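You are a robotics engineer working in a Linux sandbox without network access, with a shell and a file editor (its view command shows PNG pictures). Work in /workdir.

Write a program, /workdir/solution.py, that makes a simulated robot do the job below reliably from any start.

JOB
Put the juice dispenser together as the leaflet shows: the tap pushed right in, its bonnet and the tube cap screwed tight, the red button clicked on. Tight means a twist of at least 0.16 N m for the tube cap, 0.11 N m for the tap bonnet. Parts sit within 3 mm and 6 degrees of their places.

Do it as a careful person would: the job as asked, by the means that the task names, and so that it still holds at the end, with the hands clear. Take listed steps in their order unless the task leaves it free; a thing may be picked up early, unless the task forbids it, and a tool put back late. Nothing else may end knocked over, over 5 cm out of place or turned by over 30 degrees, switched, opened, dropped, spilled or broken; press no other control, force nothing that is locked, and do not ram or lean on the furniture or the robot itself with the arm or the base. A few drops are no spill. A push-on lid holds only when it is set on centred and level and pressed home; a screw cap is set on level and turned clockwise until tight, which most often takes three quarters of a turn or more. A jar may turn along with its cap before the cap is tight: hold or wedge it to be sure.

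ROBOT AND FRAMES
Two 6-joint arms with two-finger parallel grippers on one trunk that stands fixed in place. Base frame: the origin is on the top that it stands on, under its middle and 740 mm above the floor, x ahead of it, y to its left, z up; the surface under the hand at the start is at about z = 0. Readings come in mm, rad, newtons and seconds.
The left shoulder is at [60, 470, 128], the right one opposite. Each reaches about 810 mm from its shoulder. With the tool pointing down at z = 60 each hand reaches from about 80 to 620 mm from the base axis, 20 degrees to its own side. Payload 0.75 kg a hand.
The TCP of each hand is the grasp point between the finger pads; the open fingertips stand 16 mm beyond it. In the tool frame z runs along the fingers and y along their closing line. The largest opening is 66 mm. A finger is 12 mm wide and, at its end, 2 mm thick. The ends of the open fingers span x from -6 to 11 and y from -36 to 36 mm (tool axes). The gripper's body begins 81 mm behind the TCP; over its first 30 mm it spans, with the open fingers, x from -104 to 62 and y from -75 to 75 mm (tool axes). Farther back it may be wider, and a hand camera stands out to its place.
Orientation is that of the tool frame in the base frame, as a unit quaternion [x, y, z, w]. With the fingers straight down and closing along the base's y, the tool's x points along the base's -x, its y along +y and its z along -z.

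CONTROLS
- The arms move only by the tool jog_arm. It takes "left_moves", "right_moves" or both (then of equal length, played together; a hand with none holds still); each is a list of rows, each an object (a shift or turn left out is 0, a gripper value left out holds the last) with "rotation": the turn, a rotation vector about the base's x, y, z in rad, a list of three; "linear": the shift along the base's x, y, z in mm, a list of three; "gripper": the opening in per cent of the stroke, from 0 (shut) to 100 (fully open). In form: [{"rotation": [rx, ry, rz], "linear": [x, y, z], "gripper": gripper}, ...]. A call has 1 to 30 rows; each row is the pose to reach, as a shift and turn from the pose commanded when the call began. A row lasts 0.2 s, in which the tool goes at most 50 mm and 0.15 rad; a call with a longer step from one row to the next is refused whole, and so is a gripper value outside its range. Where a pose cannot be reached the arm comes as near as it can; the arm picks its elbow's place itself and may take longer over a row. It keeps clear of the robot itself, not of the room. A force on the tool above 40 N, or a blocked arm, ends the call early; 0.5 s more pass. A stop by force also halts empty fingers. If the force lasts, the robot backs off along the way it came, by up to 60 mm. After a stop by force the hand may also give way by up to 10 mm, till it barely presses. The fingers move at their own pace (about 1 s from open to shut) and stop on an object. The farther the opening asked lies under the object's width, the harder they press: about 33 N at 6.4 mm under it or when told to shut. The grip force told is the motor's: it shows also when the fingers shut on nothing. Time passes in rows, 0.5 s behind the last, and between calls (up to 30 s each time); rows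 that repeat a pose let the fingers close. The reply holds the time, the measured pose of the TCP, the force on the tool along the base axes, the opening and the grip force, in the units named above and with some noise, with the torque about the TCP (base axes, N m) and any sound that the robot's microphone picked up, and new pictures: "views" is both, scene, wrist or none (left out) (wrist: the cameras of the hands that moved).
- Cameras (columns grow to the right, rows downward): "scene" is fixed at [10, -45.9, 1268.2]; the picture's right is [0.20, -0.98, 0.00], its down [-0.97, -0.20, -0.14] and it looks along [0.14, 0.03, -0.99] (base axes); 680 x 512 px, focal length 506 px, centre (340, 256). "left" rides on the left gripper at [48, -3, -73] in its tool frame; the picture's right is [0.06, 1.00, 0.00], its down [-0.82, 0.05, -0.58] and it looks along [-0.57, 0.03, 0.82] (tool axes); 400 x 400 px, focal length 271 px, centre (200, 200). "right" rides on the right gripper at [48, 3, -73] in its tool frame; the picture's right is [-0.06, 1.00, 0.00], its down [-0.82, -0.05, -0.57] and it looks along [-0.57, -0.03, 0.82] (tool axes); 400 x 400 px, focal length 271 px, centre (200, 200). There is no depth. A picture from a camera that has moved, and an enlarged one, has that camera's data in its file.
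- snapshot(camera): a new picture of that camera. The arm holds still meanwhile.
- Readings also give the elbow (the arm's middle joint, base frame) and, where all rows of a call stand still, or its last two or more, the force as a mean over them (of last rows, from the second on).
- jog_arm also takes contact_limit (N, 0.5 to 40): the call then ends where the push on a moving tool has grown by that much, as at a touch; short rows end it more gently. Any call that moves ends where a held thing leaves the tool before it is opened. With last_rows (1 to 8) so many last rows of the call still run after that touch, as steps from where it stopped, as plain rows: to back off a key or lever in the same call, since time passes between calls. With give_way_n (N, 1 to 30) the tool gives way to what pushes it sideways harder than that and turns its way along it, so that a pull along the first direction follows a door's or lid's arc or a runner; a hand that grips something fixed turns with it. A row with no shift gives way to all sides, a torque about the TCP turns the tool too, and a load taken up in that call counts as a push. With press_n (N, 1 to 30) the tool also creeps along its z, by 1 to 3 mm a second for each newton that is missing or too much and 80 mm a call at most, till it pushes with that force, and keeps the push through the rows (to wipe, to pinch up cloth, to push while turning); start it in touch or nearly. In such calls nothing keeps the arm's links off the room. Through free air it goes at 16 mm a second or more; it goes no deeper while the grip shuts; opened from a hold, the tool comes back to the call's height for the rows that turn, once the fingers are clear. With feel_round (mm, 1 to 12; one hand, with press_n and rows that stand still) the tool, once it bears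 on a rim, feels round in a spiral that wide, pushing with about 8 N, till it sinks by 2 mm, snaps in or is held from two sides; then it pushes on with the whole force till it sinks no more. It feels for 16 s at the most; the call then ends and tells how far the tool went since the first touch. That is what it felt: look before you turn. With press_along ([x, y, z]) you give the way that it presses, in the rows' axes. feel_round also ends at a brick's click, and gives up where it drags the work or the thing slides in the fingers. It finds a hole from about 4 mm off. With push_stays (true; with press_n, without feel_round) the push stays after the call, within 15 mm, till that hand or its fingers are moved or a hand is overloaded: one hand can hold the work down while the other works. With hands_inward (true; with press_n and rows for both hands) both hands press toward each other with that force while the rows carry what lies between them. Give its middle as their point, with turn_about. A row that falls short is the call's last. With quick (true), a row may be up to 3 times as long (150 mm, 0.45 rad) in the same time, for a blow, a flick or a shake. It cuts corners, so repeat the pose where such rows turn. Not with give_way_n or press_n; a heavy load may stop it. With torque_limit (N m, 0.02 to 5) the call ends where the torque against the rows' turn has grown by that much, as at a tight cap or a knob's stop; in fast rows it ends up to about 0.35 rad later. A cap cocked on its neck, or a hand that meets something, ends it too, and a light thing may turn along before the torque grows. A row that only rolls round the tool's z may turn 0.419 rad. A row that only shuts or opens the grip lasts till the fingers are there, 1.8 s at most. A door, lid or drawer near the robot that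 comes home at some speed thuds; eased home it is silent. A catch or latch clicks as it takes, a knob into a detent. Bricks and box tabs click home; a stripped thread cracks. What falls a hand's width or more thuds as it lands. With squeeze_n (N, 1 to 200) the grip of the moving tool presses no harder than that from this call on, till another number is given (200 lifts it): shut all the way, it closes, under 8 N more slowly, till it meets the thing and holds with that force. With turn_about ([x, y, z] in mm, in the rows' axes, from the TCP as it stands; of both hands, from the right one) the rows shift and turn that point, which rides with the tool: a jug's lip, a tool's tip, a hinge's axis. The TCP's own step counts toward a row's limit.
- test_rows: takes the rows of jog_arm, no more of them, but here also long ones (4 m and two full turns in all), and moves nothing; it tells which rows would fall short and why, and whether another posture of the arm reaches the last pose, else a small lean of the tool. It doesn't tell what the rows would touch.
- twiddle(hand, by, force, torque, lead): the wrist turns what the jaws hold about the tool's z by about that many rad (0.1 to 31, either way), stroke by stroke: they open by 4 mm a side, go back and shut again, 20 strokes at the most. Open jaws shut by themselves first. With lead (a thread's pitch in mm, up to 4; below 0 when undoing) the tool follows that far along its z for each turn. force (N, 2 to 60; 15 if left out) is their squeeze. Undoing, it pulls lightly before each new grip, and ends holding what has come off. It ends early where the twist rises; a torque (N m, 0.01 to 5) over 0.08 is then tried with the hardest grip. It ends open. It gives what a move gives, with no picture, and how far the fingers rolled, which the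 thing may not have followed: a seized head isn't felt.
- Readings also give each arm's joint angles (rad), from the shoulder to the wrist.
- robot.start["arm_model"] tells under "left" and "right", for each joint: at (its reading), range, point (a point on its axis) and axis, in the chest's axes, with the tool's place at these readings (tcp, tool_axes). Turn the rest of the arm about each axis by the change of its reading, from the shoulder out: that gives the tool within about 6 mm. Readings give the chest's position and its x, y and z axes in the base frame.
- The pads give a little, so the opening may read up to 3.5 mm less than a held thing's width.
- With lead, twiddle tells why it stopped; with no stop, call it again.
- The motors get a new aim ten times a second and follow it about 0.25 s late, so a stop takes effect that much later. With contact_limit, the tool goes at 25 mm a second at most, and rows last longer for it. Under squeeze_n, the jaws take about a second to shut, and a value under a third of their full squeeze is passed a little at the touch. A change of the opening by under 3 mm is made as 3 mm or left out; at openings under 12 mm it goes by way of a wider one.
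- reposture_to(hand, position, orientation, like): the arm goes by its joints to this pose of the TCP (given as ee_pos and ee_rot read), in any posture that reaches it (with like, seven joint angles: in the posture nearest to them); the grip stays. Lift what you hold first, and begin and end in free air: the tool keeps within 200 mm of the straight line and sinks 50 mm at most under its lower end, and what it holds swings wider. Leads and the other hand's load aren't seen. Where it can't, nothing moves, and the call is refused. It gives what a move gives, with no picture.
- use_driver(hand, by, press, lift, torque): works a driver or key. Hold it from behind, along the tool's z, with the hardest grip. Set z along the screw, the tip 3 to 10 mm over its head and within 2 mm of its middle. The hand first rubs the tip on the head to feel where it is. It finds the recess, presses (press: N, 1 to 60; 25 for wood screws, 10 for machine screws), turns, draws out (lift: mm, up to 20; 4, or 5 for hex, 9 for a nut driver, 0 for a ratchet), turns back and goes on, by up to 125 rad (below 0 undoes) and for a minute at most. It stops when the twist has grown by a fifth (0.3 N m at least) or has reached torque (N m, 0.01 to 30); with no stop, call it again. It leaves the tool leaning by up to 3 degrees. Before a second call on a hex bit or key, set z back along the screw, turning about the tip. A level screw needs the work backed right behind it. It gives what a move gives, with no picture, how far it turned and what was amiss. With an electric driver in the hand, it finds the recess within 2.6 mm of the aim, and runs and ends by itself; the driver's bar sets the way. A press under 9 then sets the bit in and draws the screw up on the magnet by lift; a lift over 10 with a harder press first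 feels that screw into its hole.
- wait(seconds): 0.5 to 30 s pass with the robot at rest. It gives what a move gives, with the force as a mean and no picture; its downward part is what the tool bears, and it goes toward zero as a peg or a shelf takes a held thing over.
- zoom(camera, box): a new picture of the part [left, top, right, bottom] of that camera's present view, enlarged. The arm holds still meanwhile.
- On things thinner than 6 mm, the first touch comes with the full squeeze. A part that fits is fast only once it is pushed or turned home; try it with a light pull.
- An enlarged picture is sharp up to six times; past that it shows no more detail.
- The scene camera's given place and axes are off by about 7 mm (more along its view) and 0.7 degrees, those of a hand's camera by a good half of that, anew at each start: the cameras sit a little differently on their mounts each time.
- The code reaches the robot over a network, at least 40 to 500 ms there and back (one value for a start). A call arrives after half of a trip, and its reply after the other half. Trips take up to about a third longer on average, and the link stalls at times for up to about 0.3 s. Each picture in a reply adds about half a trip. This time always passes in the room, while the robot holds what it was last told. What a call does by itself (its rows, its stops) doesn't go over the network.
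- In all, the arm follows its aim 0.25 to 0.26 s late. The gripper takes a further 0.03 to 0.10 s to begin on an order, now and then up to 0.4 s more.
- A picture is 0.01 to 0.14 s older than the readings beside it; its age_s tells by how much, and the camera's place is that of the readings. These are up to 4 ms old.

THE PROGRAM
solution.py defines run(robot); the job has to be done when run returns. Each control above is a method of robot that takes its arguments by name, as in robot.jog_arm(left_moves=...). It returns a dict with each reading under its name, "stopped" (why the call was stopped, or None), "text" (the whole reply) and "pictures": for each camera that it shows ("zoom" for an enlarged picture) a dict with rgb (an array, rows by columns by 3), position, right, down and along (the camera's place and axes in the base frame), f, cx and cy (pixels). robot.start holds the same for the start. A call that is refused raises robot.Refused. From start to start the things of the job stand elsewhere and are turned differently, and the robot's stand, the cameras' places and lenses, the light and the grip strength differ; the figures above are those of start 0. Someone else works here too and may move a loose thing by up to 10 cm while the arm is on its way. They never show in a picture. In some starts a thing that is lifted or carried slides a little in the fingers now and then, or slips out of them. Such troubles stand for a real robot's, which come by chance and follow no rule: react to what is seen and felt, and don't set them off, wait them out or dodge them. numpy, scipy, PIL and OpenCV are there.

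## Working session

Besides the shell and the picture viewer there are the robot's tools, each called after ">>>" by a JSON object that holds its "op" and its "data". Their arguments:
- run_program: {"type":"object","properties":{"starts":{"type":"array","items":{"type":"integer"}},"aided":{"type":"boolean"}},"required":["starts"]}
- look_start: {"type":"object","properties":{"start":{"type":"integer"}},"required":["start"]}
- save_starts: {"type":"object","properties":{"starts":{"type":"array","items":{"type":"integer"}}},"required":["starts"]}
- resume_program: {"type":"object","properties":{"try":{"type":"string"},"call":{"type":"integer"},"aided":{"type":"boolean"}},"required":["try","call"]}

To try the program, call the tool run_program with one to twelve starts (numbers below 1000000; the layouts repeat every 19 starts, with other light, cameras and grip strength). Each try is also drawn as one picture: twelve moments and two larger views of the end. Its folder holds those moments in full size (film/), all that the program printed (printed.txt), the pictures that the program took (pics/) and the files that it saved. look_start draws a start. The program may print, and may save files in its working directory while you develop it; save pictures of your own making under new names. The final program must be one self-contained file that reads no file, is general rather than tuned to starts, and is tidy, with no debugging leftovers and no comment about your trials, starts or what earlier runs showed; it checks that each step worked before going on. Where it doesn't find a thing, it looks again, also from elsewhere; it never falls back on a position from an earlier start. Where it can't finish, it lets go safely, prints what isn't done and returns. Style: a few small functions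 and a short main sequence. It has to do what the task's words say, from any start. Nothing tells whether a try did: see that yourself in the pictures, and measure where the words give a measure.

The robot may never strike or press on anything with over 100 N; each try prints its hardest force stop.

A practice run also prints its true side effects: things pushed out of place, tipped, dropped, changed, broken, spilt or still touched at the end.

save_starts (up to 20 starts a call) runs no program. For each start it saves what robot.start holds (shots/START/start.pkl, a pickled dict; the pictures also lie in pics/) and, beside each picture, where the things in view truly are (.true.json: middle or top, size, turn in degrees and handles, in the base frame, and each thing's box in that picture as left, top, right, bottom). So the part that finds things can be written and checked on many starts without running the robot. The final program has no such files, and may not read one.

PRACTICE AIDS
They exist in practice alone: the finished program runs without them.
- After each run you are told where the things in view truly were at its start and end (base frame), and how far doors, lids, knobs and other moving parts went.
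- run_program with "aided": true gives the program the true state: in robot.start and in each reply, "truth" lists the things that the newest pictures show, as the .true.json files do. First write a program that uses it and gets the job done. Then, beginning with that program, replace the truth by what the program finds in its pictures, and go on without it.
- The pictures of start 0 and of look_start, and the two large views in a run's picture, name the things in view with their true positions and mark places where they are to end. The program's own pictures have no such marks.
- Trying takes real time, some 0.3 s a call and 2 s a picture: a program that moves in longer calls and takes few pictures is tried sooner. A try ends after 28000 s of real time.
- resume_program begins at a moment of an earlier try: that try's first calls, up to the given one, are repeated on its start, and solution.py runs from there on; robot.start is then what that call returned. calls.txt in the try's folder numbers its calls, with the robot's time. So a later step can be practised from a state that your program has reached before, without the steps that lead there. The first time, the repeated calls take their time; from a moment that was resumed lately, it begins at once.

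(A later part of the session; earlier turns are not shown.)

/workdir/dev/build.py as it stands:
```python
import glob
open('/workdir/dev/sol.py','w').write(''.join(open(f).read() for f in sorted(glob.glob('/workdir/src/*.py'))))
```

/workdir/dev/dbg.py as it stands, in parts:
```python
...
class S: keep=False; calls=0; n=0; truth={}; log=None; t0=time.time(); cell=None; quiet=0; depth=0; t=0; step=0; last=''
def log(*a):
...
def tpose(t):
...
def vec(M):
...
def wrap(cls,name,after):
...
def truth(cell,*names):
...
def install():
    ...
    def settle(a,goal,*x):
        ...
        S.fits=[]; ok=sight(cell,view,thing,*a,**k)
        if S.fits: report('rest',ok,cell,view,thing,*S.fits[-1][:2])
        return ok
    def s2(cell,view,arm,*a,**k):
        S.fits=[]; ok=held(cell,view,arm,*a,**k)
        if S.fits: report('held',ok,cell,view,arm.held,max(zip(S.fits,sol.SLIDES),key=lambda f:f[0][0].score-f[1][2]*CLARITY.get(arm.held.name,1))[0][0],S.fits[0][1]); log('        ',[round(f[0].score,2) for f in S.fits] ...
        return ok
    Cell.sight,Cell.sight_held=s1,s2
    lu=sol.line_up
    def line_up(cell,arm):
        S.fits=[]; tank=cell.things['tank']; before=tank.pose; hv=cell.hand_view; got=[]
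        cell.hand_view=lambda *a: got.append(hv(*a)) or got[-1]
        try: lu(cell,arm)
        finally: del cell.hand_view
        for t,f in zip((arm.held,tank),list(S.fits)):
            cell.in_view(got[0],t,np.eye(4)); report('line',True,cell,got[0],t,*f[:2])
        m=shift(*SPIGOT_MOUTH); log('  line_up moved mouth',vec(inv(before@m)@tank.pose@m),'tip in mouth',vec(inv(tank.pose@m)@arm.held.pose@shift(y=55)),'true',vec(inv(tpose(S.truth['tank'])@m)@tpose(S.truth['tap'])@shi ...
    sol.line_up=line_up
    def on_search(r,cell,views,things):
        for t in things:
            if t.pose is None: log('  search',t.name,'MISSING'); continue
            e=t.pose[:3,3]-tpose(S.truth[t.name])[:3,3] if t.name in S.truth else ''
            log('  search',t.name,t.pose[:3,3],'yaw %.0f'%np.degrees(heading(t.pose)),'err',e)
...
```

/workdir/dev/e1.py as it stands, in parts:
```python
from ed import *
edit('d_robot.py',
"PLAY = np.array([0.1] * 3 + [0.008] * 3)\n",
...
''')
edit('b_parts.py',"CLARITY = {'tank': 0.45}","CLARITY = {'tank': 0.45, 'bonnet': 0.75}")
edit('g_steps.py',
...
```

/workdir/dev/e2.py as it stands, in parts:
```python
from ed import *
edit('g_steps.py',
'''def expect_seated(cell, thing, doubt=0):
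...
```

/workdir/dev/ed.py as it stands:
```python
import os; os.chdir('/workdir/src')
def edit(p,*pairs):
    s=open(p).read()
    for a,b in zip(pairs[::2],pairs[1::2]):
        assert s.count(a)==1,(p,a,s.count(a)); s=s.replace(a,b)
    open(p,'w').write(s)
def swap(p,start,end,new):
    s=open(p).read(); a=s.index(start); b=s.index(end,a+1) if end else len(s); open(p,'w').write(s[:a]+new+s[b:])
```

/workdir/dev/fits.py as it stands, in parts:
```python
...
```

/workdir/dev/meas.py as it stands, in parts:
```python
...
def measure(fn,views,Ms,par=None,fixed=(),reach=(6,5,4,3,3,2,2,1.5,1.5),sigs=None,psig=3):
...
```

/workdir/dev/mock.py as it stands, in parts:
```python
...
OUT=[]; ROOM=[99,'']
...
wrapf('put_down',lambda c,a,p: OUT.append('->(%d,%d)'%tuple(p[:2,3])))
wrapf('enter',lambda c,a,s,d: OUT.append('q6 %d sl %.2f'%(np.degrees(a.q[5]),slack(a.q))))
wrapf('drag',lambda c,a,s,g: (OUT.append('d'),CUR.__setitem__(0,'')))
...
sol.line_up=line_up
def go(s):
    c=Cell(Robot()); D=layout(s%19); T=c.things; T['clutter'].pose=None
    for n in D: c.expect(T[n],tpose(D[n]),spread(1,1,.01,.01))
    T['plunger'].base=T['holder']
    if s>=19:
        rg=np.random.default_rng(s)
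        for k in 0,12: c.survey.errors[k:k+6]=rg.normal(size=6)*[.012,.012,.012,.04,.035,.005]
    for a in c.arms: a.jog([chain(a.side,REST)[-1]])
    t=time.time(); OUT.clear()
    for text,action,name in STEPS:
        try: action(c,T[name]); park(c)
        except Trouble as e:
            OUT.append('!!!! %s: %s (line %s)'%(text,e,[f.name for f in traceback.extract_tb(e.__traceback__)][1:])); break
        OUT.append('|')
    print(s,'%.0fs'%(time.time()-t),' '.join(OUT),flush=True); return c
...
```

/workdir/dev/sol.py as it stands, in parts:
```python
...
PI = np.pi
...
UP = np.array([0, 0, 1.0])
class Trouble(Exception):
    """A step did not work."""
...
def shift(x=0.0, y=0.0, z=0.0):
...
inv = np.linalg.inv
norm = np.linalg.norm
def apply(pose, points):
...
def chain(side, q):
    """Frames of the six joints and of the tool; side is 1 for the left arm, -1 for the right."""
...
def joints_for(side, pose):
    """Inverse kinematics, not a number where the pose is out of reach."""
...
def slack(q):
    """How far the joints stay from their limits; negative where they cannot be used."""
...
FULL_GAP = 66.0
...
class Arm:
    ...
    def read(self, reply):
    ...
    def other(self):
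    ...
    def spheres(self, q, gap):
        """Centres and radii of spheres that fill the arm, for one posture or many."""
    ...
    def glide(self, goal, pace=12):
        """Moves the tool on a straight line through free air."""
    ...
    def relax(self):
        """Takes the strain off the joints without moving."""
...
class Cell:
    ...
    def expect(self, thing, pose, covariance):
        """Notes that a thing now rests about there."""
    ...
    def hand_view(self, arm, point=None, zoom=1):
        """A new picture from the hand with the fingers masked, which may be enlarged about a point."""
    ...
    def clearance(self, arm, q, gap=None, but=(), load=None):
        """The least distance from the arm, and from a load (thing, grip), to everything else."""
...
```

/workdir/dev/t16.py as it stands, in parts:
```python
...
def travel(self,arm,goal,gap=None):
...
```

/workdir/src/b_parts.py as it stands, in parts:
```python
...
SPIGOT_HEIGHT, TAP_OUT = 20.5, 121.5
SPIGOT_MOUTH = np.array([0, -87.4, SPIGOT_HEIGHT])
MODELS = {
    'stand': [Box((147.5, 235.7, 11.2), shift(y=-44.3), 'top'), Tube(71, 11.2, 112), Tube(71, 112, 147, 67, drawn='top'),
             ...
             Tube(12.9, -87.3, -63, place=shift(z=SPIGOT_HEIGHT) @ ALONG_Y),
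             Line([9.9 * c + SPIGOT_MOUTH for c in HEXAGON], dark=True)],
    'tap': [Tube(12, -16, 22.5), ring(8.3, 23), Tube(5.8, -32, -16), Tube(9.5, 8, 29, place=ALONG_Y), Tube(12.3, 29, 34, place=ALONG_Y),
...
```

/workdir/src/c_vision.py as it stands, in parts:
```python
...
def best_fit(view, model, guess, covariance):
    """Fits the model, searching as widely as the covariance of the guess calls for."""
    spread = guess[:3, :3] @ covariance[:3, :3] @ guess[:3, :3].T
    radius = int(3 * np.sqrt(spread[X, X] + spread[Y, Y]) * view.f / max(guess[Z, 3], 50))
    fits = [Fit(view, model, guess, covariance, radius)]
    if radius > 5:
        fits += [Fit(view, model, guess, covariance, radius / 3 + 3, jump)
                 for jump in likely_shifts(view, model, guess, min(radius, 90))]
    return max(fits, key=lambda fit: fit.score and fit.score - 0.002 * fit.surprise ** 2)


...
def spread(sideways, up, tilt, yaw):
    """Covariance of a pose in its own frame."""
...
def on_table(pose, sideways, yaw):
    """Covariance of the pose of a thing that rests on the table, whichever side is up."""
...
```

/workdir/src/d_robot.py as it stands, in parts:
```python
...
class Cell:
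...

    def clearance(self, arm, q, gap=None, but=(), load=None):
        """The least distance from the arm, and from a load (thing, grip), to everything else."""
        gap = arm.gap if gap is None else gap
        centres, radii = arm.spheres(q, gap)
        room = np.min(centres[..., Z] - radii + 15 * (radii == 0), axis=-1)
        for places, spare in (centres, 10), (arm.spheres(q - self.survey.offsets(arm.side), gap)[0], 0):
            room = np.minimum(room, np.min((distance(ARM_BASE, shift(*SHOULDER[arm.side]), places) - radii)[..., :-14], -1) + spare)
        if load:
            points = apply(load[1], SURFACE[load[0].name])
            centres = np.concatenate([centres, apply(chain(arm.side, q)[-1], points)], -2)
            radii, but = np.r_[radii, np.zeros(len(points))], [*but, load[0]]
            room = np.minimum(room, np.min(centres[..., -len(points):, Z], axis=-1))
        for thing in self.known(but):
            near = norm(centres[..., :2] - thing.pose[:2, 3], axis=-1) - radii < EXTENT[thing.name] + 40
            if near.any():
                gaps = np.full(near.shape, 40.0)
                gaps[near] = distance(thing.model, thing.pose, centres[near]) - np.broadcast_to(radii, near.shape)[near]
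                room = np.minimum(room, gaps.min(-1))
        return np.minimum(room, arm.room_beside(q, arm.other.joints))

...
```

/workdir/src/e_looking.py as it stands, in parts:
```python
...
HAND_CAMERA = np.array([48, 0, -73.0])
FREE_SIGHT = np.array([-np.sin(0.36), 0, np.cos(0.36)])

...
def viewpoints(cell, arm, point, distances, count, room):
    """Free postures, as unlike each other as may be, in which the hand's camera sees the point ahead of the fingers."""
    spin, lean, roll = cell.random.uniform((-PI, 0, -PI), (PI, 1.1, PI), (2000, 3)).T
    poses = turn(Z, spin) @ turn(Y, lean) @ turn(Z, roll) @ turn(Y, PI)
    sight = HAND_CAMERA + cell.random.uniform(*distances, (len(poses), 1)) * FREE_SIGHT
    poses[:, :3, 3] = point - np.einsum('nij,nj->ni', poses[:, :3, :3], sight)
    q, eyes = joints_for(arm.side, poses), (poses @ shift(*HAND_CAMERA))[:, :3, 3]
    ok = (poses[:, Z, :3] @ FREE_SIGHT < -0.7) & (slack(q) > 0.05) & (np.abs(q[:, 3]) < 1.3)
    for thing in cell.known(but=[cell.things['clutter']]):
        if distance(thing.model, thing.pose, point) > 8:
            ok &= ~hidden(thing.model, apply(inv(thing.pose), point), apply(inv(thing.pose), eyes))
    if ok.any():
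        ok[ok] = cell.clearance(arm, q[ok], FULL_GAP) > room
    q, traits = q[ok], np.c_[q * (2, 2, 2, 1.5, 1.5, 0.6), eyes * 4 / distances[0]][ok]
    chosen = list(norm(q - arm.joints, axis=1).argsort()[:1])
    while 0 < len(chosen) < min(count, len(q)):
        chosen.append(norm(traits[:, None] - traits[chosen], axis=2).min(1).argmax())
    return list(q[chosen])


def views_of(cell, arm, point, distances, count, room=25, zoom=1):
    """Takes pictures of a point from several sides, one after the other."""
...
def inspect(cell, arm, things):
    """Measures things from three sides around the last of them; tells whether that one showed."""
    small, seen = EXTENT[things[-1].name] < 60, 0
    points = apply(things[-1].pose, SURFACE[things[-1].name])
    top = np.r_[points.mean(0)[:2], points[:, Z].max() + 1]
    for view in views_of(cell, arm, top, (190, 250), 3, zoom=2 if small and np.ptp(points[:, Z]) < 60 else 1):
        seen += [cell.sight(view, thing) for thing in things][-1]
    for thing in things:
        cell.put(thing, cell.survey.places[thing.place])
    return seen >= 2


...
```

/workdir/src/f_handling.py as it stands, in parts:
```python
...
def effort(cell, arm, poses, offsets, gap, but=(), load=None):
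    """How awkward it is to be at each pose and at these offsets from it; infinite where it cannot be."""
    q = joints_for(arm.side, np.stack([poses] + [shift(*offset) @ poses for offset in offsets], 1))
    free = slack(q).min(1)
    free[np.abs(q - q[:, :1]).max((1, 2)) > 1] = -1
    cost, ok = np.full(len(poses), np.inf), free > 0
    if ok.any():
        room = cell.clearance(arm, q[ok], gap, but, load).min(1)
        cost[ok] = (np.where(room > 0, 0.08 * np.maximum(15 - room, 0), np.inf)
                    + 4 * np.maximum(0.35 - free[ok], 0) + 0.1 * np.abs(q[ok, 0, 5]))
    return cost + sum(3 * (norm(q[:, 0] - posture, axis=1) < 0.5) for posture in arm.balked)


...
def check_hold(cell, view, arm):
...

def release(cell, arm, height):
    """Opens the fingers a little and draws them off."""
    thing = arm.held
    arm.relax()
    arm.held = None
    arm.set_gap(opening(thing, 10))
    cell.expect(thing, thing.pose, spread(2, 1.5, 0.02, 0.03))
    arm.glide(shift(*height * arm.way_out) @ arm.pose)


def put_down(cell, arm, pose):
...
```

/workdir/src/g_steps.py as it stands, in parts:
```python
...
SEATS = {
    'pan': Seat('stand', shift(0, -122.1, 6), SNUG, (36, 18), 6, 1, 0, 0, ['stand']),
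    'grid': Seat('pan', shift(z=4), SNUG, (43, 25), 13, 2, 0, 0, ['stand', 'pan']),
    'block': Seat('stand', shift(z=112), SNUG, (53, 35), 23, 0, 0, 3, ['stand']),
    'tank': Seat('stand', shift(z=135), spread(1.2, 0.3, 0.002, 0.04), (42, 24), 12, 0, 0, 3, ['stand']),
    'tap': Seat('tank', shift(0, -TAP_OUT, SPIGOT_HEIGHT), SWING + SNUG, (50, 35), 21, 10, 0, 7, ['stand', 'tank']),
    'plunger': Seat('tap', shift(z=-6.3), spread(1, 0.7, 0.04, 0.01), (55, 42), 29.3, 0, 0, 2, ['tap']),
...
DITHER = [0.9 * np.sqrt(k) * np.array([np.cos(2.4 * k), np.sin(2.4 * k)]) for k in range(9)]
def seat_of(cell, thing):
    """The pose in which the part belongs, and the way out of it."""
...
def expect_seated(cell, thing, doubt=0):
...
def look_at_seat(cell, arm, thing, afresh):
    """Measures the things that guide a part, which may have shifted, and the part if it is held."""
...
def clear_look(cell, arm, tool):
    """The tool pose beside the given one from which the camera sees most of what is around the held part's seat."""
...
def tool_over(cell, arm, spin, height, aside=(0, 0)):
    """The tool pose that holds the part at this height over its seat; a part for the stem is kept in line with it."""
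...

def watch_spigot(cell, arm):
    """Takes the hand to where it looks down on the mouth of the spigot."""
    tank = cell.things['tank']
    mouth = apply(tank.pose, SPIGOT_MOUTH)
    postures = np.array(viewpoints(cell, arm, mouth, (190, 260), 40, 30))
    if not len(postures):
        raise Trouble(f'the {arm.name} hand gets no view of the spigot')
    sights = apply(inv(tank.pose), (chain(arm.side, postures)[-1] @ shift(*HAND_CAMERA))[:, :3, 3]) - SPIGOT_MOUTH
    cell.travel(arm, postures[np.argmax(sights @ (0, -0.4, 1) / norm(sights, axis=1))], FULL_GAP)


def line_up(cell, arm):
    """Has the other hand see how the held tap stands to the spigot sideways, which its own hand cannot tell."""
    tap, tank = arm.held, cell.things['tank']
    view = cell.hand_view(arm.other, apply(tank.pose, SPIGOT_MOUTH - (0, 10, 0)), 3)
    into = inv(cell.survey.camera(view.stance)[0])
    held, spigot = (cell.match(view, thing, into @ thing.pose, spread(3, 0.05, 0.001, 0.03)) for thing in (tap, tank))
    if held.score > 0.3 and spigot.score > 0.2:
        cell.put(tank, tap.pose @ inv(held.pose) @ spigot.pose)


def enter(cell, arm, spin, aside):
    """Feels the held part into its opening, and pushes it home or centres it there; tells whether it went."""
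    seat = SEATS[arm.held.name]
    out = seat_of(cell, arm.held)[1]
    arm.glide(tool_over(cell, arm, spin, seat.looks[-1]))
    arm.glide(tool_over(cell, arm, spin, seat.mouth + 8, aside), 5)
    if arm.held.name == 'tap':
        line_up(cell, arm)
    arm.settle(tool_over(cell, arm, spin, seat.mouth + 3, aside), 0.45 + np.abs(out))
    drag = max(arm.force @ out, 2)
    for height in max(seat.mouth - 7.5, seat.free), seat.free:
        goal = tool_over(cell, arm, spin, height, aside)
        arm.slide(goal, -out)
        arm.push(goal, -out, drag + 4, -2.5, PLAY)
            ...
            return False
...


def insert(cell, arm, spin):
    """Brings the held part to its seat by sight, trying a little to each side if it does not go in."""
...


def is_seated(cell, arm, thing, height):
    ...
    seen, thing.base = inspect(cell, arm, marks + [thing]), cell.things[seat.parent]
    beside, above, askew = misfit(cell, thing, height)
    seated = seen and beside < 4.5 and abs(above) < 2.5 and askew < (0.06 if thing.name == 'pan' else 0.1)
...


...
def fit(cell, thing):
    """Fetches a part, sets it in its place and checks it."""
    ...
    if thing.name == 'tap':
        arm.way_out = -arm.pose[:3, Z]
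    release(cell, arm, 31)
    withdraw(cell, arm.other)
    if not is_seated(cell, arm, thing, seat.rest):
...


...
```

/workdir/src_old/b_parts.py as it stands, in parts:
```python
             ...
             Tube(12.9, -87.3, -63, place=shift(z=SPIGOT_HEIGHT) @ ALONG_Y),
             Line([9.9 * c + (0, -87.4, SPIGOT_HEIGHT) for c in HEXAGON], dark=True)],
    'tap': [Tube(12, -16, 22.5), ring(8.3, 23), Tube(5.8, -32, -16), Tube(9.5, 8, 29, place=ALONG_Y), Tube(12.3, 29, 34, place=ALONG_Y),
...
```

```bash
cd /workdir/dev; ./lg 077_start88 "STEP 4" "enter" | grep -A1 "held" | cut -c1-150; python3 fits.py 077_start88 "[177,178]" 2 600; grep -h -A1 "held .* tank" ../runs/0{67,68,70,75,77}*/log.txt | grep -v "^--" | paste - - | sed 's/  */ /g; s/.*score//; s/ n .*moved/ moved/' | cut -c1-140
```

```text
 fit 177 held ok l tank score 0.32 n 400 sur 2.1 moved [0.9 -1.7 -1.3 -0.8 -1.2 -0.3] vs truth [-1.5 0.7 -2. -0.2 -0.7 1.3]
 [0.15, 0.32, 0.33, 0.31, 0.29, 0.26]
--
 fit 178 held ok l tank score 0.37 n 403 sur 3.0 moved [-5.8 -4.6 -6.2 -1.2 2.2 -0.1] vs truth [-6.3 -3.5 -7.3 -0.8 1.9 1.4]
 [0.3, 0.27, 0.37, 0.34, 0.38, 0.39]
--
 fit 180 held ok l tank score 0.33 n 374 sur 1.8 moved [-3.2 -0.6 -0.8 -0.2 2. -0.1] vs truth [-6.2 -2.9 -8.7 0. 1.6 0.6]
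 [0.17, 0.33, 0.34, 0.29, 0.25, 0.26]
 0.28 moved [-0.6 2.5 -0.8 0.6 -0.4 -1.2] vs truth [-1.1 1.1 0.7 2. 0.4 1.5]	 [0.14, 0.28, 0.24, 0.23, 0.22, 0.2]
 0.44 moved [ 0.4 1. -0.2 0.5 -0.2 -0.1] vs truth [ 0.6 3. -0.4 0.7 0.5 1.3]	 [0.33, 0.44, 0.4, 0.37, 0.39, 0.38]
 0.45 moved [-0.2 -0.5 0.2 -0.3 -0. -0. ] vs truth [ 1.2 1.9 -0.5 -0.3 -0.3 1.3]	 [0.37, 0.45, 0.44, 0.36, 0.36, 0.34]
 0.42 moved [ 0.8 0.7 0.3 0.3 -0.8 -0.6] vs truth [3.7 0.6 1.3 1. 0.6 0.9]	 [0.28, 0.42, 0.41, 0.38, 0.36, 0.38]
 0.41 moved [ 1.1 -0. -0.2 -0. -0.8 -0.2] vs truth [ 1.7 3.9 -0.6 0.4 -0.6 0.6]	 [0.36, 0.41, 0.41, 0.39, 0.39, 0.35]
 0.46 moved [-1.5 0.2 0.2 0.2 0.8 -0.2] vs truth [-0.4 4.9 -0.1 0.8 0.9 0.8]	 [0.38, 0.46, 0.41, 0.38, 0.38, 0.37]
 0.46 moved [-0.7 0.7 -0.3 0.1 0.4 -0. ] vs truth [-1.8 6.5 -0.1 0.4 0.7 1. ]	 [0.32, 0.46, 0.45, 0.4, 0.35, 0.35]
 0.42 moved [ 0.2 0.4 -0.3 0.3 -0. -0.1] vs truth [ 1. -5. -1.9 0.3 0.2 0.3]	 [0.37, 0.42, 0.4, 0.44, 0.37, 0.38]
 0.54 moved [ 0.3 3. -1.7 1.3 -0.4 -0.6] vs truth [ 1. -1.7 -3.4 1.6 0.4 -0.1]	 [0.38, 0.54, 0.53, 0.47, 0.41, 0.35]
 0.28 moved [-0.6 1. -0.4 0.6 0.1 0. ] vs truth [-0.9 5.6 -0.5 1.5 0.5 1. ]	 [0.17, 0.28, 0.28, 0.23, 0.16, 0.16]
 0.33 moved [ 0.4 1.4 -3.7 0.8 0.4 2.3] vs truth [2. 4.7 0.9 1.2 0.4 1. ]	 [0.16, 0.29, 0.33, 0.3, 0.31, 0.27]
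 0.34 moved [ 0.7 -0.2 -0.1 -0.2 -0.3 -0.2] vs truth [ 1.9 3.9 1.2 0. -0.2 0.6]	 [0.32, 0.34, 0.34, 0.31, 0.31, 0.29]
 0.17 moved [ 0.3 -0.3 1. 0.1 -0.3 -0.1] vs truth [ 2.9 -2.1 -0.7 -1. -0.3 -0.4]	 [0.15, 0.17, 0.18, 0.14, 0.12, 0.13]
 0.32 moved [-2.1 4.4 -6.5 2.7 2.2 1.3] vs truth [-1.3 6.5 -7.1 2.9 1.3 -0. ]	 [0.29, 0.29, 0.32, 0.3, 0.32, 0.28]
 0.28 moved [ 0.9 -3.6 1.4 -1.8 -0.9 -0.5] vs truth [ 2.2 0.2 -6.5 -1.9 -1.9 0.3]	 [0.16, 0.26, 0.28, 0.23, 0.27, 0.25]
 0.23 moved [-0.5 -0.9 -0.4 -0.6 -0.1 0.5] vs truth [-3.1 1.9 -1.7 0. 0.5 -0.4]	 [0.13, 0.23, 0.23, 0.21, 0.16, 0.16]
 0.36 moved [-0.1 0.4 0.1 -0.1 -0.1 -0.5] vs truth [ 2.7 -3.3 -0.4 -0. 0.3 -0.9]	 [0.29, 0.36, 0.34, 0.31, 0.34, 0.34]
 0.40 moved [-0.8 0.4 0.2 -0.1 0.1 0.3] vs truth [ 1.5 -2.4 -0.1 0.2 0.8 -0.3]	 [0.32, 0.4, 0.39, 0.32, 0.33, 0.32]
 0.26 moved [-0.1 -0.8 -0.7 -0.5 -0.1 -0.3] vs truth [-2.9 -1.3 -1.1 -0.2 1.3 -0. ]	 [0.18, 0.26, 0.25, 0.24, 0.19, 0.17]
 0.41 moved [ 0.3 -0.2 -0.3 -0.2 -0.2 -0.5] vs truth [-0.6 -2.7 1.1 -0.3 0.3 -1.1]	 [0.37, 0.41, 0.37, 0.33, 0.29, 0.33]
 0.41 moved [-0.2 -0. 0. -0. 0.1 0. ] vs truth [-1.1 -2.8 1.2 -0.4 0.4 -0.6]	 [0.41, 0.42, 0.4, 0.34, 0.31, 0.28]
 0.35 moved [-0.4 -0.8 -0.2 -0.5 0.5 -0.3] vs truth [-1.2 0.4 -1.1 0.2 0.7 0.6]	 [0.19, 0.35, 0.32, 0.31, 0.3, 0.27]
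 0.36 moved [-0.2 -0.7 -0.3 -0.3 0.1 -0.6] vs truth [ 0.4 1.4 -0.8 -0. 0.2 -0.1]	 [0.28, 0.36, 0.34, 0.33, 0.32, 0.3]
 0.37 moved [-0.2 0.3 0. -0.1 0.1 -0.2] vs truth [ 0.5 1.7 -0.1 0.4 0.2 -0.6]	 [0.31, 0.37, 0.34, 0.31, 0.3, 0.26]
 0.45 moved [-1.1 -0.4 0.4 0.3 0.2 0.1] vs truth [ 3.2 -0.6 0.1 0.9 0.1 1.1]	 [0.22, 0.45, 0.45, 0.38, 0.32, 0.32]
 0.43 moved [ 1.5 0.1 -7. -0.1 -0.5 0.3] vs truth [ 2.4 -1.8 -2.5 -0.1 -1.2 -3.8]	 [0.21, 0.36, 0.42, 0.43, 0.4, 0.38]
 0.44 moved [-3.2 1.2 -0.8 0.7 1.6 0.1] vs truth [-1.1 0.1 -3.6 0.6 0.9 -3.2]	 [0.36, 0.44, 0.42, 0.37, 0.33, 0.36]
 0.37 moved [-1.4 1.6 -1. 0.7 -0. -0.8] vs truth [-1.1 1.4 0.2 1.4 0.6 1.7]	 [0.21, 0.37, 0.36, 0.32, 0.3, 0.29]
 0.46 moved [ 1.5 -0.5 0.5 -0.2 -0.7 0.2] vs truth [ 2.5 1.4 -1.1 0. -0.7 2. ]	 [0.38, 0.46, 0.43, 0.36, 0.38, 0.34]
 0.42 moved [ 0.4 -0.3 0.3 -0. -0.4 -0.1] vs truth [ 1.2 1.9 0.1 -0.1 -0.1 2.1]	 [0.35, 0.42, 0.39, 0.37, 0.34, 0.32]
 0.23 moved [-1.1 -0.9 -0.5 -0.8 0.2 0.6] vs truth [-4.2 1.7 -0.3 -0.1 0.5 0.5]	 [0.1, 0.23, 0.22, 0.22, 0.18, 0.15]
 0.36 moved [-0.3 0.3 0.2 -0.1 -0.1 -0.4] vs truth [ 2. -3.2 -0.4 -0.1 0.2 0. ]	 [0.31, 0.36, 0.33, 0.3, 0.34, 0.33]
 0.36 moved [ 0.1 0. 0. 0. -0. -0. ] vs truth [ 1.8 -2.5 -0.2 0.2 0.4 -0.5]	 [0.36, 0.37, 0.35, 0.33, 0.31, 0.29]
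 0.32 moved [ 0.9 -1.7 -1.3 -0.8 -1.2 -0.3] vs truth [-1.5 0.7 -2. -0.2 -0.7 1.3]	 [0.15, 0.32, 0.33, 0.31, 0.29, 0.26]
 0.37 moved [-5.8 -4.6 -6.2 -1.2 2.2 -0.1] vs truth [-6.3 -3.5 -7.3 -0.8 1.9 1.4]	 [0.3, 0.27, 0.37, 0.34, 0.38, 0.39]
 0.33 moved [-3.2 -0.6 -0.8 -0.2 2. -0.1] vs truth [-6.2 -2.9 -8.7 0. 1.6 0.6]	 [0.17, 0.33, 0.34, 0.29, 0.25, 0.26]
```

View /workdir/pics/a.png

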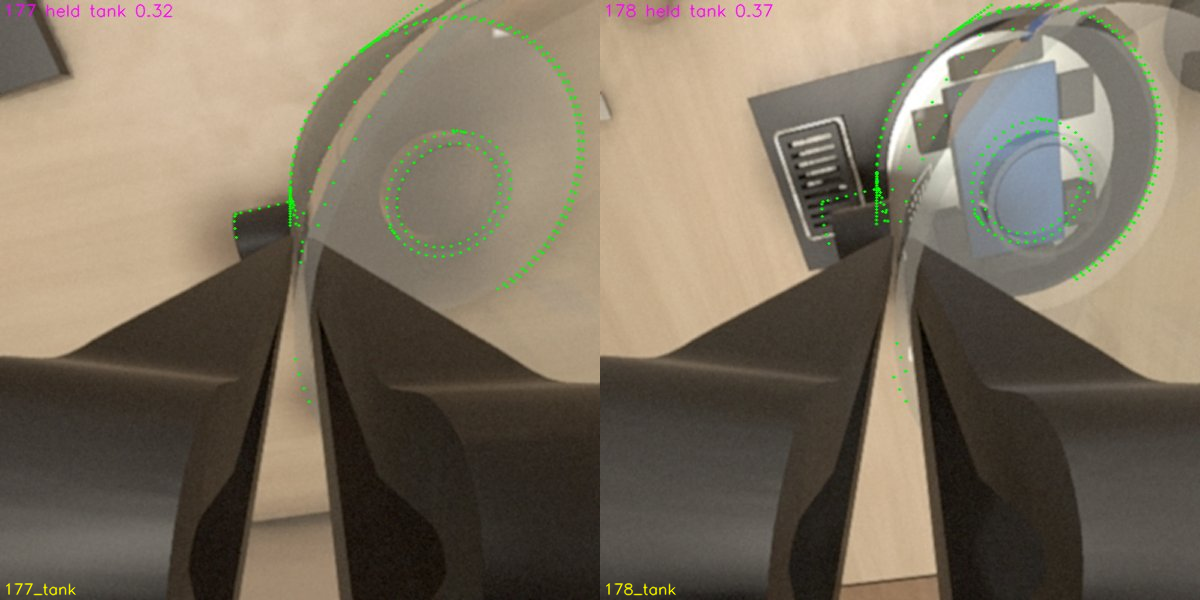

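```bash
cd /workdir/dev; cat > e3.py <<'EOF'
from ed import *
edit('c_vision.py',"fit.score and fit.score - 0.002 * fit.surprise ** 2","fit.score and fit.score * np.exp(-0.008 * fit.surprise ** 2)")
edit('b_parts.py',"SPIGOT_MOUTH = np.array([0, -87.4, SPIGOT_HEIGHT])\n","","9.9 * c + SPIGOT_MOUTH","9.9 * c + (0, -87.4, SPIGOT_HEIGHT)")
edit('f_handling.py',"0.08 * np.maximum(15 - room, 0), np.inf)","np.interp(room, (0, 6, 15), (4, 0.7, 0)), np.inf)",
'''def release(cell, arm, height):
    """Opens the fingers a little and draws them off."""''','''def release(cell, arm, height, centred=None):
    """Opens the fingers a little and draws them off, first returning to a pose in which they are centred if one is given."""''',
'''    cell.expect(thing, thing.pose, spread(2, 1.5, 0.02, 0.03))
''','''    cell.expect(thing, thing.pose, spread(2, 1.5, 0.02, 0.03))
    if centred is not None:
        arm.settle(centred, (2, 2, 1))
''',
"arm.glide(shift(*height * arm.way_out) @ arm.pose)","arm.glide(shift(*height * arm.way_out) @ arm.pose, 8)")
edit('e_looking.py','''    if ok.any():
        ok[ok] = cell.clearance(arm, q[ok], FULL_GAP) > room
''','''    for centre, radius in zip(*arm.other.spheres(arm.other.joints, arm.other.gap)):
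        share = np.clip((eyes - point) @ (centre - point) / norm(eyes - point, axis=1) ** 2, 0, 1)
        ok &= norm(point + share[:, None] * (eyes - point) - centre, axis=1) > radius + 30 * share
    if ok.any():
        ok[ok] = cell.clearance(arm, q[ok], FULL_GAP) > room
''',
'''    for view in views_of(cell, arm, top, (190, 250), 3, zoom''','''    if things[-1] is arm.other.held:
        top = apply(things[-1].pose, WATCHED[things[-1].name])
    for view in views_of(cell, arm, top, (190, 290 if arm.other.held else 250), 3, zoom''',
'''FREE_SIGHT = np''','''# The parts that their own hand sees badly, with the point on them that the other hand looks at.
WATCHED = {'tank': 100 * UP, 'tap': np.array([0, 53, 7])}
FREE_SIGHT = np''')
swap('g_steps.py','def watch_spigot','def enter(','')
edit('g_steps.py','''    if arm.held.name == 'tap':
        line_up(cell, arm)
''','',
"(42, 24), 12, 0, 0, 3, ['stand']","(36,), 12, 0, 0, 3, ['stand']",
"(50, 35), 21, 10, 0, 7,","(50, 33), 21, 10, 0, 4,")
swap('g_steps.py','def insert(','    beside, above, askew','''def measure(cell, arm, thing, covariance, doubt=0):
    """Measures a part and the things that guide it from several sides; tells whether it showed."""
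    marks, pose = [cell.things[name] for name in SEATS[thing.name].marks if name != 'plunger'], thing.pose
    for mark in marks:
        if mark.name in SEATS:
            expect_seated(cell, mark, doubt)
        elif thing.name == 'tap':
            cell.expect(mark, mark.pose, on_table(mark.pose, 4, 0.03))
    cell.expect(thing, pose, covariance)
    return inspect(cell, arm, marks + [thing])


def line_up(cell, arm, spin, heights):
    """Measures how the held part stands to its seat from these heights; tells whether both showed."""
    thing, seen = arm.held, False
    if thing.name in WATCHED:
        arm.glide(tool_over(cell, arm, spin, heights[-1]), 8)
        seen = measure(cell, arm.other, thing, spread(4, 4, 0.03, 0.04), 3)
        if seen:
            arm.grip = inv(arm.pose) @ thing.pose
        return seen
    for k, height in enumerate(heights):
        arm.glide(tool_over(cell, arm, spin, height), 8)
        arm.glide(clear_look(cell, arm, tool_over(cell, arm, spin, height)))
        seen |= bool(look_at_seat(cell, arm, thing, k == 0))
    return seen


def insert(cell, arm, spin):
    """Brings the held part to its seat by sight, trying a little to each side if it does not go in."""
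    thing = arm.held
    seat = SEATS[thing.name]
    cell.travel(arm, tool_over(cell, arm, spin, seat.looks[0]))
    arm.way_out = seat_of(cell, thing)[1]
    if thing.name == 'tap':
        check_hold(cell, cell.hand_view(arm), arm)
    for attempt, aside in enumerate(DITHER):
        if not line_up(cell, arm, spin, seat.looks[-1:] if attempt else seat.looks):
            raise Trouble(f'the {thing.name} does not show at its place')
        if enter(cell, arm, spin, aside):
            return
        arm.relax()
    arm.glide(tool_over(cell, arm, spin, seat.looks[0]), 8)
    raise Trouble(f'the {thing.name} does not go in')


def is_seated(cell, arm, thing, height):
    """Looks whether the part sits at this height over its seat."""
    seat = SEATS[thing.name]
    seen, thing.base = measure(cell, arm, thing, seat.play + spread(1.5, 1.7, 0.025, 0.02)), cell.things[seat.parent]
''')
edit('g_steps.py','''        arm.way_out = -arm.pose[:3, Z]
    release(cell, arm, 31)
''','''        arm.way_out = -arm.pose[:3, Z]
    release(cell, arm, 31, tool_over(cell, arm, spin, 0) if thing.name == 'tap' else None)
''')
EOF
python3 e3.py; python3 build.py; python3 - <<'EOF'
s=open('/workdir/dev/dbg.py').read()
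a=s.index("    lu=sol.line_up"); b=s.index("    def on_search(")
s=s[:a]+"""    def on_line(r,cell,arm,*a):
        t=arm.held; par=SEATS[t.name].parent
        if t.name in WATCHED and t.name in S.truth:
            tip=shift(y=55*(t.name=='tap')); log('  line_up',t.name,vec(inv(cell.things[par].pose@SEATS[t.name].place@tip)@t.pose@tip),'true',vec(inv(tpose(S.truth[par])@SEATS[t.name].place@tip)@tpose(S.truth[t.name])@tip))
    wrap(sol,'line_up',on_line)
"""+s[b:]
open('/workdir/dev/dbg.py','w').write(s)
s=open('/workdir/dev/mock.py').read()
a=s.index("def line_up"); b=s.index("def go(s)")
s=s[:a]+"""vp=sol.viewpoints
def viewpoints(c,a,p,d,n,r):
    qs=vp(c,a,p,d,n,r)
    if a.other.held or len(qs)<n:
        e=[(chain(a.side,q)[-1]@shift(*HAND_CAMERA))[:3,3]-p for q in qs]; OUT.append('eye '+' '.join('(%d,%d)'%tuple(np.degrees(np.arctan2(v[:2],v[2]))) for v in e))
    return qs
sol.viewpoints=viewpoints
"""+s[b:]
s=s.replace("'q6 %d sl %.2f'%(np.degrees(a.q[5]),slack(a.q))","'q6 %d sl %.2f rm %.0f'%(np.degrees(a.q[5]),slack(a.q),c.clearance(a,joints_for(a.side,tool_over(c,a,s,0)),but=[a.held]))")
open('/workdir/dev/mock.py','w').write(s)
EOF
export OMP_NUM_THREADS=1; (python3 t16.py 19 20 21 22 23 > m1.txt 2>&1 &  python3 t16.py 24 25 26 27 31 > m2.txt 2>&1; wait); cat m1.txt m2.txt | awk -F'|' '{print $1 "|" $2 "|" $5 "|" $6 "|" $NF}'
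```

```text
19 27s bonnet:l lean 0 ->(100,-80) d d tank:l lean 0 ->(480,260) pan:l lean 32 q6 105 sl 0.41 rm 3 | grid:l lean 32 q6 112 sl 0.51 rm 5 | tank:l lean 0 eye (16,-39) (39,-30) (17,-35) q6 -11 sl 0.29 rm 40 | tap:r lean 0 eye (3,32) (-42,-18) (-33,26) q6 123 sl 0.64 rm 27 |
20 58s pan:r lean 0 ->(140,-160) grid:l lean 0 ->(240,360) d d d pan:r lean 32 q6 -2 sl 0.23 rm 2 | grid:l lean 16 ->(480,40) grid:l lean 32 q6 -9 sl 0.27 rm 5 | tank:l lean 16 eye (-19,-42) (33,-32) (-31,-23) q6 140 sl 0.46 rm 40 | tap:r lean 24 ->(100,-80) tap:l lean 8 eye (5,-39) (22,-2) (0,0) q6 -73 sl 0.32 rm 24 |
21 25s d d pan:l lean 32 q6 103 sl 0.39 rm 3 | grid:l lean 32 q6 109 sl 0.42 rm 5 | tank:l lean 0 eye (9,-39) (27,-33) (37,-26) q6 -8 sl 0.26 rm 40 | tap:r lean 0 eye (0,35) (-33,-22) (-36,22) q6 -51 sl 0.58 rm 26 |
22 22s pan:l lean 32 q6 118 sl 0.49 rm 3 | grid:l lean 32 q6 122 sl 0.55 rm 5 | tank:l lean 0 eye (0,-41) (32,-27) (29,-39) q6 -13 sl 0.32 rm 40 | tap:r lean 0 eye (5,32) (-41,-17) (-26,32) q6 120 sl 0.55 rm 27 |
23 27s grid:l lean 0 ->(220,220) tap:r lean 0 ->(140,-120) d d d pan:l lean 32 q6 -10 sl 0.28 rm 3 | grid:l lean 32 q6 -42 sl 0.17 rm 4 | tank:l lean 16 eye (-15,-42) (-35,-29) (15,-28) q6 140 sl 0.46 rm 40 | tap:l lean 32 eye (23,-41) (-30,-31) (-1,-2) q6 72 sl 0.31 rm 27 |
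24 33s pan:l lean 0 ->(80,220) d d d pan:l lean 32 q6 -10 sl 0.25 rm 3 | grid:l lean 32 q6 -9 sl 0.27 rm 1 | tank:l lean 8 eye (-5,-41) (33,-30) (5,-33) q6 -23 sl 0.41 rm 36 | tap:r lean 0 ->(100,-80) tap:l lean 8 eye (-1,-36) (37,-17) (27,-39) q6 -73 sl 0.28 rm 24 |
25 11s pan:l lean 0 ->(140,240) d d d pan:l lean 32 q6 -8 sl 0.24 rm 3 | grid:l lean 32 q6 -7 sl 0.24 rm 5 | tank:l lean 8 eye (29,-31) !!!! fit the tank: the tank does not show at its place (line ['fit', 'insert'])|| tank:l lean 8 eye (29,-31) !!!! fit the tank: the tank does not show at its place (line ['fit', 'insert'])
26 24s pan:l lean 0 ->(240,220) block:l lean 0 ->(80,220) d d pan:l lean 32 q6 105 sl 0.37 rm 2 | grid:l lean 32 q6 112 sl 0.47 rm 5 | tank:l lean 0 eye (4,-43) (24,-28) (30,-27) q6 -10 sl 0.31 rm 40 | tap:r lean 0 eye (11,39) (-31,-21) (-32,32) q6 125 sl 0.62 rm 27 |
27 53s pan:l lean 0 ->(220,260) d d d pan:l lean 32 q6 -53 sl 0.11 rm 1 | grid:l lean 0 ->(240,260) grid:l lean 32 q6 -11 sl 0.30 rm 5 | tank:l lean 0 eye (1,-42) (-27,-33) (-26,-37) q6 138 sl 0.30 rm 40 | tap:r lean 0 ->(180,-100) tap:l lean 8 eye (16,-34) (-28,-35) (9,-43) q6 -72 sl 0.32 rm 24 |
31 43s block:l lean 0 ->(120,240) bonnet:l lean 0 ->(100,-80) cap:r lean 0 ->(180,-80) d d pan:l lean 0 ->(220,340) pan:l lean 32 q6 106 sl 0.38 rm 3 | grid:l lean 32 q6 113 sl 0.47 rm 5 | tank:l lean 8 eye (-2,-41) (-32,-37) (-1,-42) q6 139 sl 0.35 rm 40 | tap:r lean 8 eye (-4,29) (-36,-14) (34,-2) q6 134 sl 0.56 rm 28 |
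```

```bash
cd /workdir/dev; cat > e4.py <<'EOF'
from ed import *
edit('e_looking.py',"(PI, 1.1, PI), (2000, 3)","(PI, 1.2, PI), (4000, 3)",
"(poses[:, Z, :3] @ FREE_SIGHT < -0.7)","(poses[:, Z, :3] @ FREE_SIGHT < (-0.55 if arm.other.held else -0.7))",
"'tank': 100 * UP","'tank': 70 * UP","290 if arm.other.held","310 if arm.other.held")
edit('d_robot.py','''    def clearance(self, arm, q, gap=None, but=(), load=None):
        """The least distance from the arm, and from a load (thing, grip), to everything else."""
        gap = arm.gap if gap is None else gap
        centres, radii = arm.spheres(q, gap)
''','''    def clearance(self, arm, q, gap=None, but=(), load=None, padding=0):
        """The least distance from the arm, padded but for the fingers, and from a load (thing, grip) to everything else."""
        gap = arm.gap if gap is None else gap
        centres, radii = arm.spheres(q, gap)
        radii = radii + padding * (radii > 0)
''')
edit('f_handling.py',"cell.clearance(arm, q[ok], gap, but, load).min(1)","cell.clearance(arm, q[ok], gap, but, load, 5).min(1)")
EOF
python3 e4.py; python3 build.py; sed -i "s/tool_over(c,a,s,0)),but=\[a.held\])/tool_over(c,a,s,0)),but=[a.held],padding=15)+15/" mock.py
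export OMP_NUM_THREADS=1; (python3 t16.py 19 20 21 22 23 28 29 30 32 33 > m1.txt 2>&1 &  python3 t16.py 24 25 26 27 31 34 35 36 37 > m2.txt 2>&1; wait); cat m1.txt m2.txt | sed 's/q6 [-0-9]* sl [-0-9.]* //g; s/lean //g' | awk -F'|' '{print $1 "|" $2 "|" $5 "|" $6 "|" $7 "|" $8 "|" $NF}'
```

```text
19 29s bonnet:l 0 ->(100,-80) d d tank:l 0 ->(480,260) pan:l 32 rm 10 | grid:l 32 rm 9 | tank:l 0 eye (25,-53) (49,-18) (11,-19) rm 45 | tap:r 0 eye (0,35) (-30,-20) (-41,29) rm 41 | plunger:r 32 rm 22 | bonnet:r 40 rm 19 |
20 59s pan:r 0 ->(140,-160) grid:l 0 ->(240,360) d d d pan:r 32 rm 11 | grid:l 16 ->(480,40) grid:l 32 rm 9 | tank:l 16 eye (7,-53) (-54,-28) (-26,-10) rm 55 | tap:r 24 ->(100,-80) tap:l 8 eye (30,-47) (-33,-45) (-18,-2) rm 24 | plunger:r 24 rm 15 | bonnet:r 16 rm 15 |
21 26s d d pan:l 32 rm 9 | grid:l 32 rm 9 | tank:l 0 eye (17,-51) (50,-35) (25,-19) rm 39 | tap:r 0 eye (1,30) (-49,-5) (-25,43) rm 35 | plunger:r 32 rm 13 | bonnet:r 40 rm 19 |
22 25s pan:l 32 rm 11 | grid:l 32 rm 9 | tank:l 0 eye (9,-51) (46,-34) (39,-34) rm 44 | tap:r 0 eye (-4,32) (-51,32) (-40,-25) rm 41 | plunger:r 32 rm 23 | bonnet:r 32 rm 19 |
23 32s grid:l 0 ->(220,220) tap:r 0 ->(140,-120) d d d pan:l 32 rm 10 | grid:l 32 rm 9 | tank:l 16 eye (8,-50) (-54,-28) (-25,-17) rm 55 | tap:l 32 eye (20,-45) (-37,-43) (-16,-8) rm 43 | plunger:r 24 rm 15 | bonnet:r 16 rm 15 |
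28 29s grid:l 0 ->(180,220) block:l 0 ->(340,240) d d pan:l 32 rm 10 | grid:l 32 rm 9 | tank:l 8 eye (1,-50) (-49,-18) (48,-43) rm 42 | tap:l 32 eye (19,-45) (-36,-30) (-13,0) rm 42 | plunger:r 16 rm 19 | bonnet:r 16 rm 17 |
29 38s bonnet:r 0 ->(120,-100) d d d d pan:l 32 rm 10 | grid:l 32 rm 9 | tank:l 8 eye (-1,-47) (-54,-28) (-25,-9) rm 55 | tap:r 0 ->(400,-40) tap:l 32 eye (29,-52) (-22,-3) (-19,-39) rm 42 | plunger:r 16 rm 19 | bonnet:r 16 rm 17 |
30 60s pan:r 0 ->(80,-120) d d pan:r 32 rm 10 | grid:l 32 rm 9 | tank:l 8 eye (11,-50) (-49,-42) (52,-27) rm 55 | tap:r 16 ->(80,-160) tap:l 24 eye (16,-46) (-19,3) (-31,-34) rm 42 | plunger:r 16 rm 19 | bonnet:r 16 rm 18 |
32 65s pan:l 0 ->(160,220) bonnet:r 8 ->(100,-80) d d tank:l 8 ->(480,260) pan:l 8 ->(80,220) pan:l 32 rm 10 | grid:l 0 ->(180,260) grid:l 32 rm 9 | tank:l 0 eye (26,-52) (11,-20) (39,-26) rm 45 | tap:r 8 eye (0,38) (-54,11) (-17,-20) rm 24 | plunger:r 32 rm 13 | bonnet:r 40 rm 19 |
33 36s grid:l 0 ->(100,220) block:l 8 ->(240,240) d d pan:l 32 rm 10 | grid:l 32 rm 9 | tank:l 8 eye (5,-52) (-37,-42) (48,-43) rm 23 | tap:r 0 ->(100,-140) tap:l 24 eye (12,-43) (-16,3) (-30,-37) rm 42 | plunger:r 16 rm 19 | bonnet:r 16 rm 19 |
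24 63s pan:l 0 ->(80,220) d d d pan:l 32 rm 10 | grid:l 8 ->(420,40) grid:l 32 rm 9 | tank:l 8 eye (-3,-51) (53,-32) (-30,-40) rm 55 | tap:r 0 ->(100,-80) tap:l 8 eye (19,-40) (-44,-43) (-12,0) rm 24 | plunger:r 16 rm 16 | bonnet:r 16 rm 16 |
25 37s pan:l 0 ->(140,240) d d d pan:l 32 rm 11 | grid:l 32 rm 9 | tank:l 8 eye (6,-50) (46,-32) (43,-40) rm 39 | tap:r 0 ->(100,-100) tap:l 8 eye (20,-45) (-37,-45) (-5,-1) rm 21 | plunger:r 16 rm 19 | bonnet:r 16 rm 17 |
26 27s pan:l 0 ->(240,220) block:l 0 ->(80,220) d d pan:l 32 rm 10 | grid:l 32 rm 9 | tank:l 0 eye (24,-50) (46,-24) (51,-33) rm 45 | tap:r 0 eye (1,36) (-43,-8) (-44,43) rm 41 | plunger:r 32 rm 13 | bonnet:r 40 rm 19 |
27 55s pan:l 0 ->(220,260) d d d pan:l 32 rm 11 | grid:l 0 ->(240,260) grid:l 32 rm 9 | tank:l 0 eye (-11,-46) (48,-34) (-40,-31) rm 55 | tap:r 0 ->(180,-100) tap:l 8 eye (6,-38) (-9,3) (-32,-53) rm 24 | plunger:r 24 rm 11 | bonnet:r 16 rm 12 |
31 46s block:l 0 ->(120,240) bonnet:r 0 ->(100,-80) cap:r 0 ->(180,-80) d d pan:l 0 ->(220,340) pan:l 32 rm 10 | grid:l 32 rm 9 | tank:l 8 eye (9,-51) (-43,-32) (-17,-34) rm 42 | tap:r 0 eye (-3,36) (-40,-25) (-51,32) rm 41 | plunger:r 32 rm 13 | bonnet:r 40 rm 18 |
34 32s bonnet:r 0 ->(80,-160) d d pan:l 32 rm 10 | grid:l 32 rm 9 | tank:l 8 eye (3,-54) (46,-42) (38,-34) rm 55 | tap:l 8 eye (11,-41) (-37,-49) (-17,0) rm 24 | plunger:r 16 rm 19 | bonnet:r 16 rm 19 |
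35 34s grid:l 0 ->(200,220) d d pan:l 32 rm 10 | grid:l 32 rm 9 | tank:l 8 eye (4,-50) (-30,-38) (51,-39) rm 20 | tap:r 0 ->(100,-100) tap:l 8 eye (27,-49) (-33,-41) (-17,0) rm 24 | plunger:r 16 rm 19 | bonnet:r 16 rm 19 |
36 37s grid:r 0 ->(80,-120) tap:r 8 ->(340,-140) cap:r 0 ->(280,-80) d d d d d pan:l 32 rm 10 | grid:r 32 rm 9 | tank:l 8 eye (-3,-48) (-46,-31) (45,-33) rm 55 | tap:r 0 ->(100,-80) tap:l 0 eye (13,-43) (-32,-39) (50,-26) rm 41 | plunger:r 16 rm 19 | bonnet:r 16 rm 10 |
37 34s pan:l 0 ->(480,200) d d d pan:l 32 rm 10 | grid:l 32 rm 9 | tank:l 8 eye (11,-53) (-37,-42) (48,-43) rm 28 | tap:r 16 ->(160,-100) tap:l 8 eye (10,-37) (-42,-49) (-7,1) rm 24 | plunger:r 16 rm 19 | bonnet:r 16 rm 19 |
```

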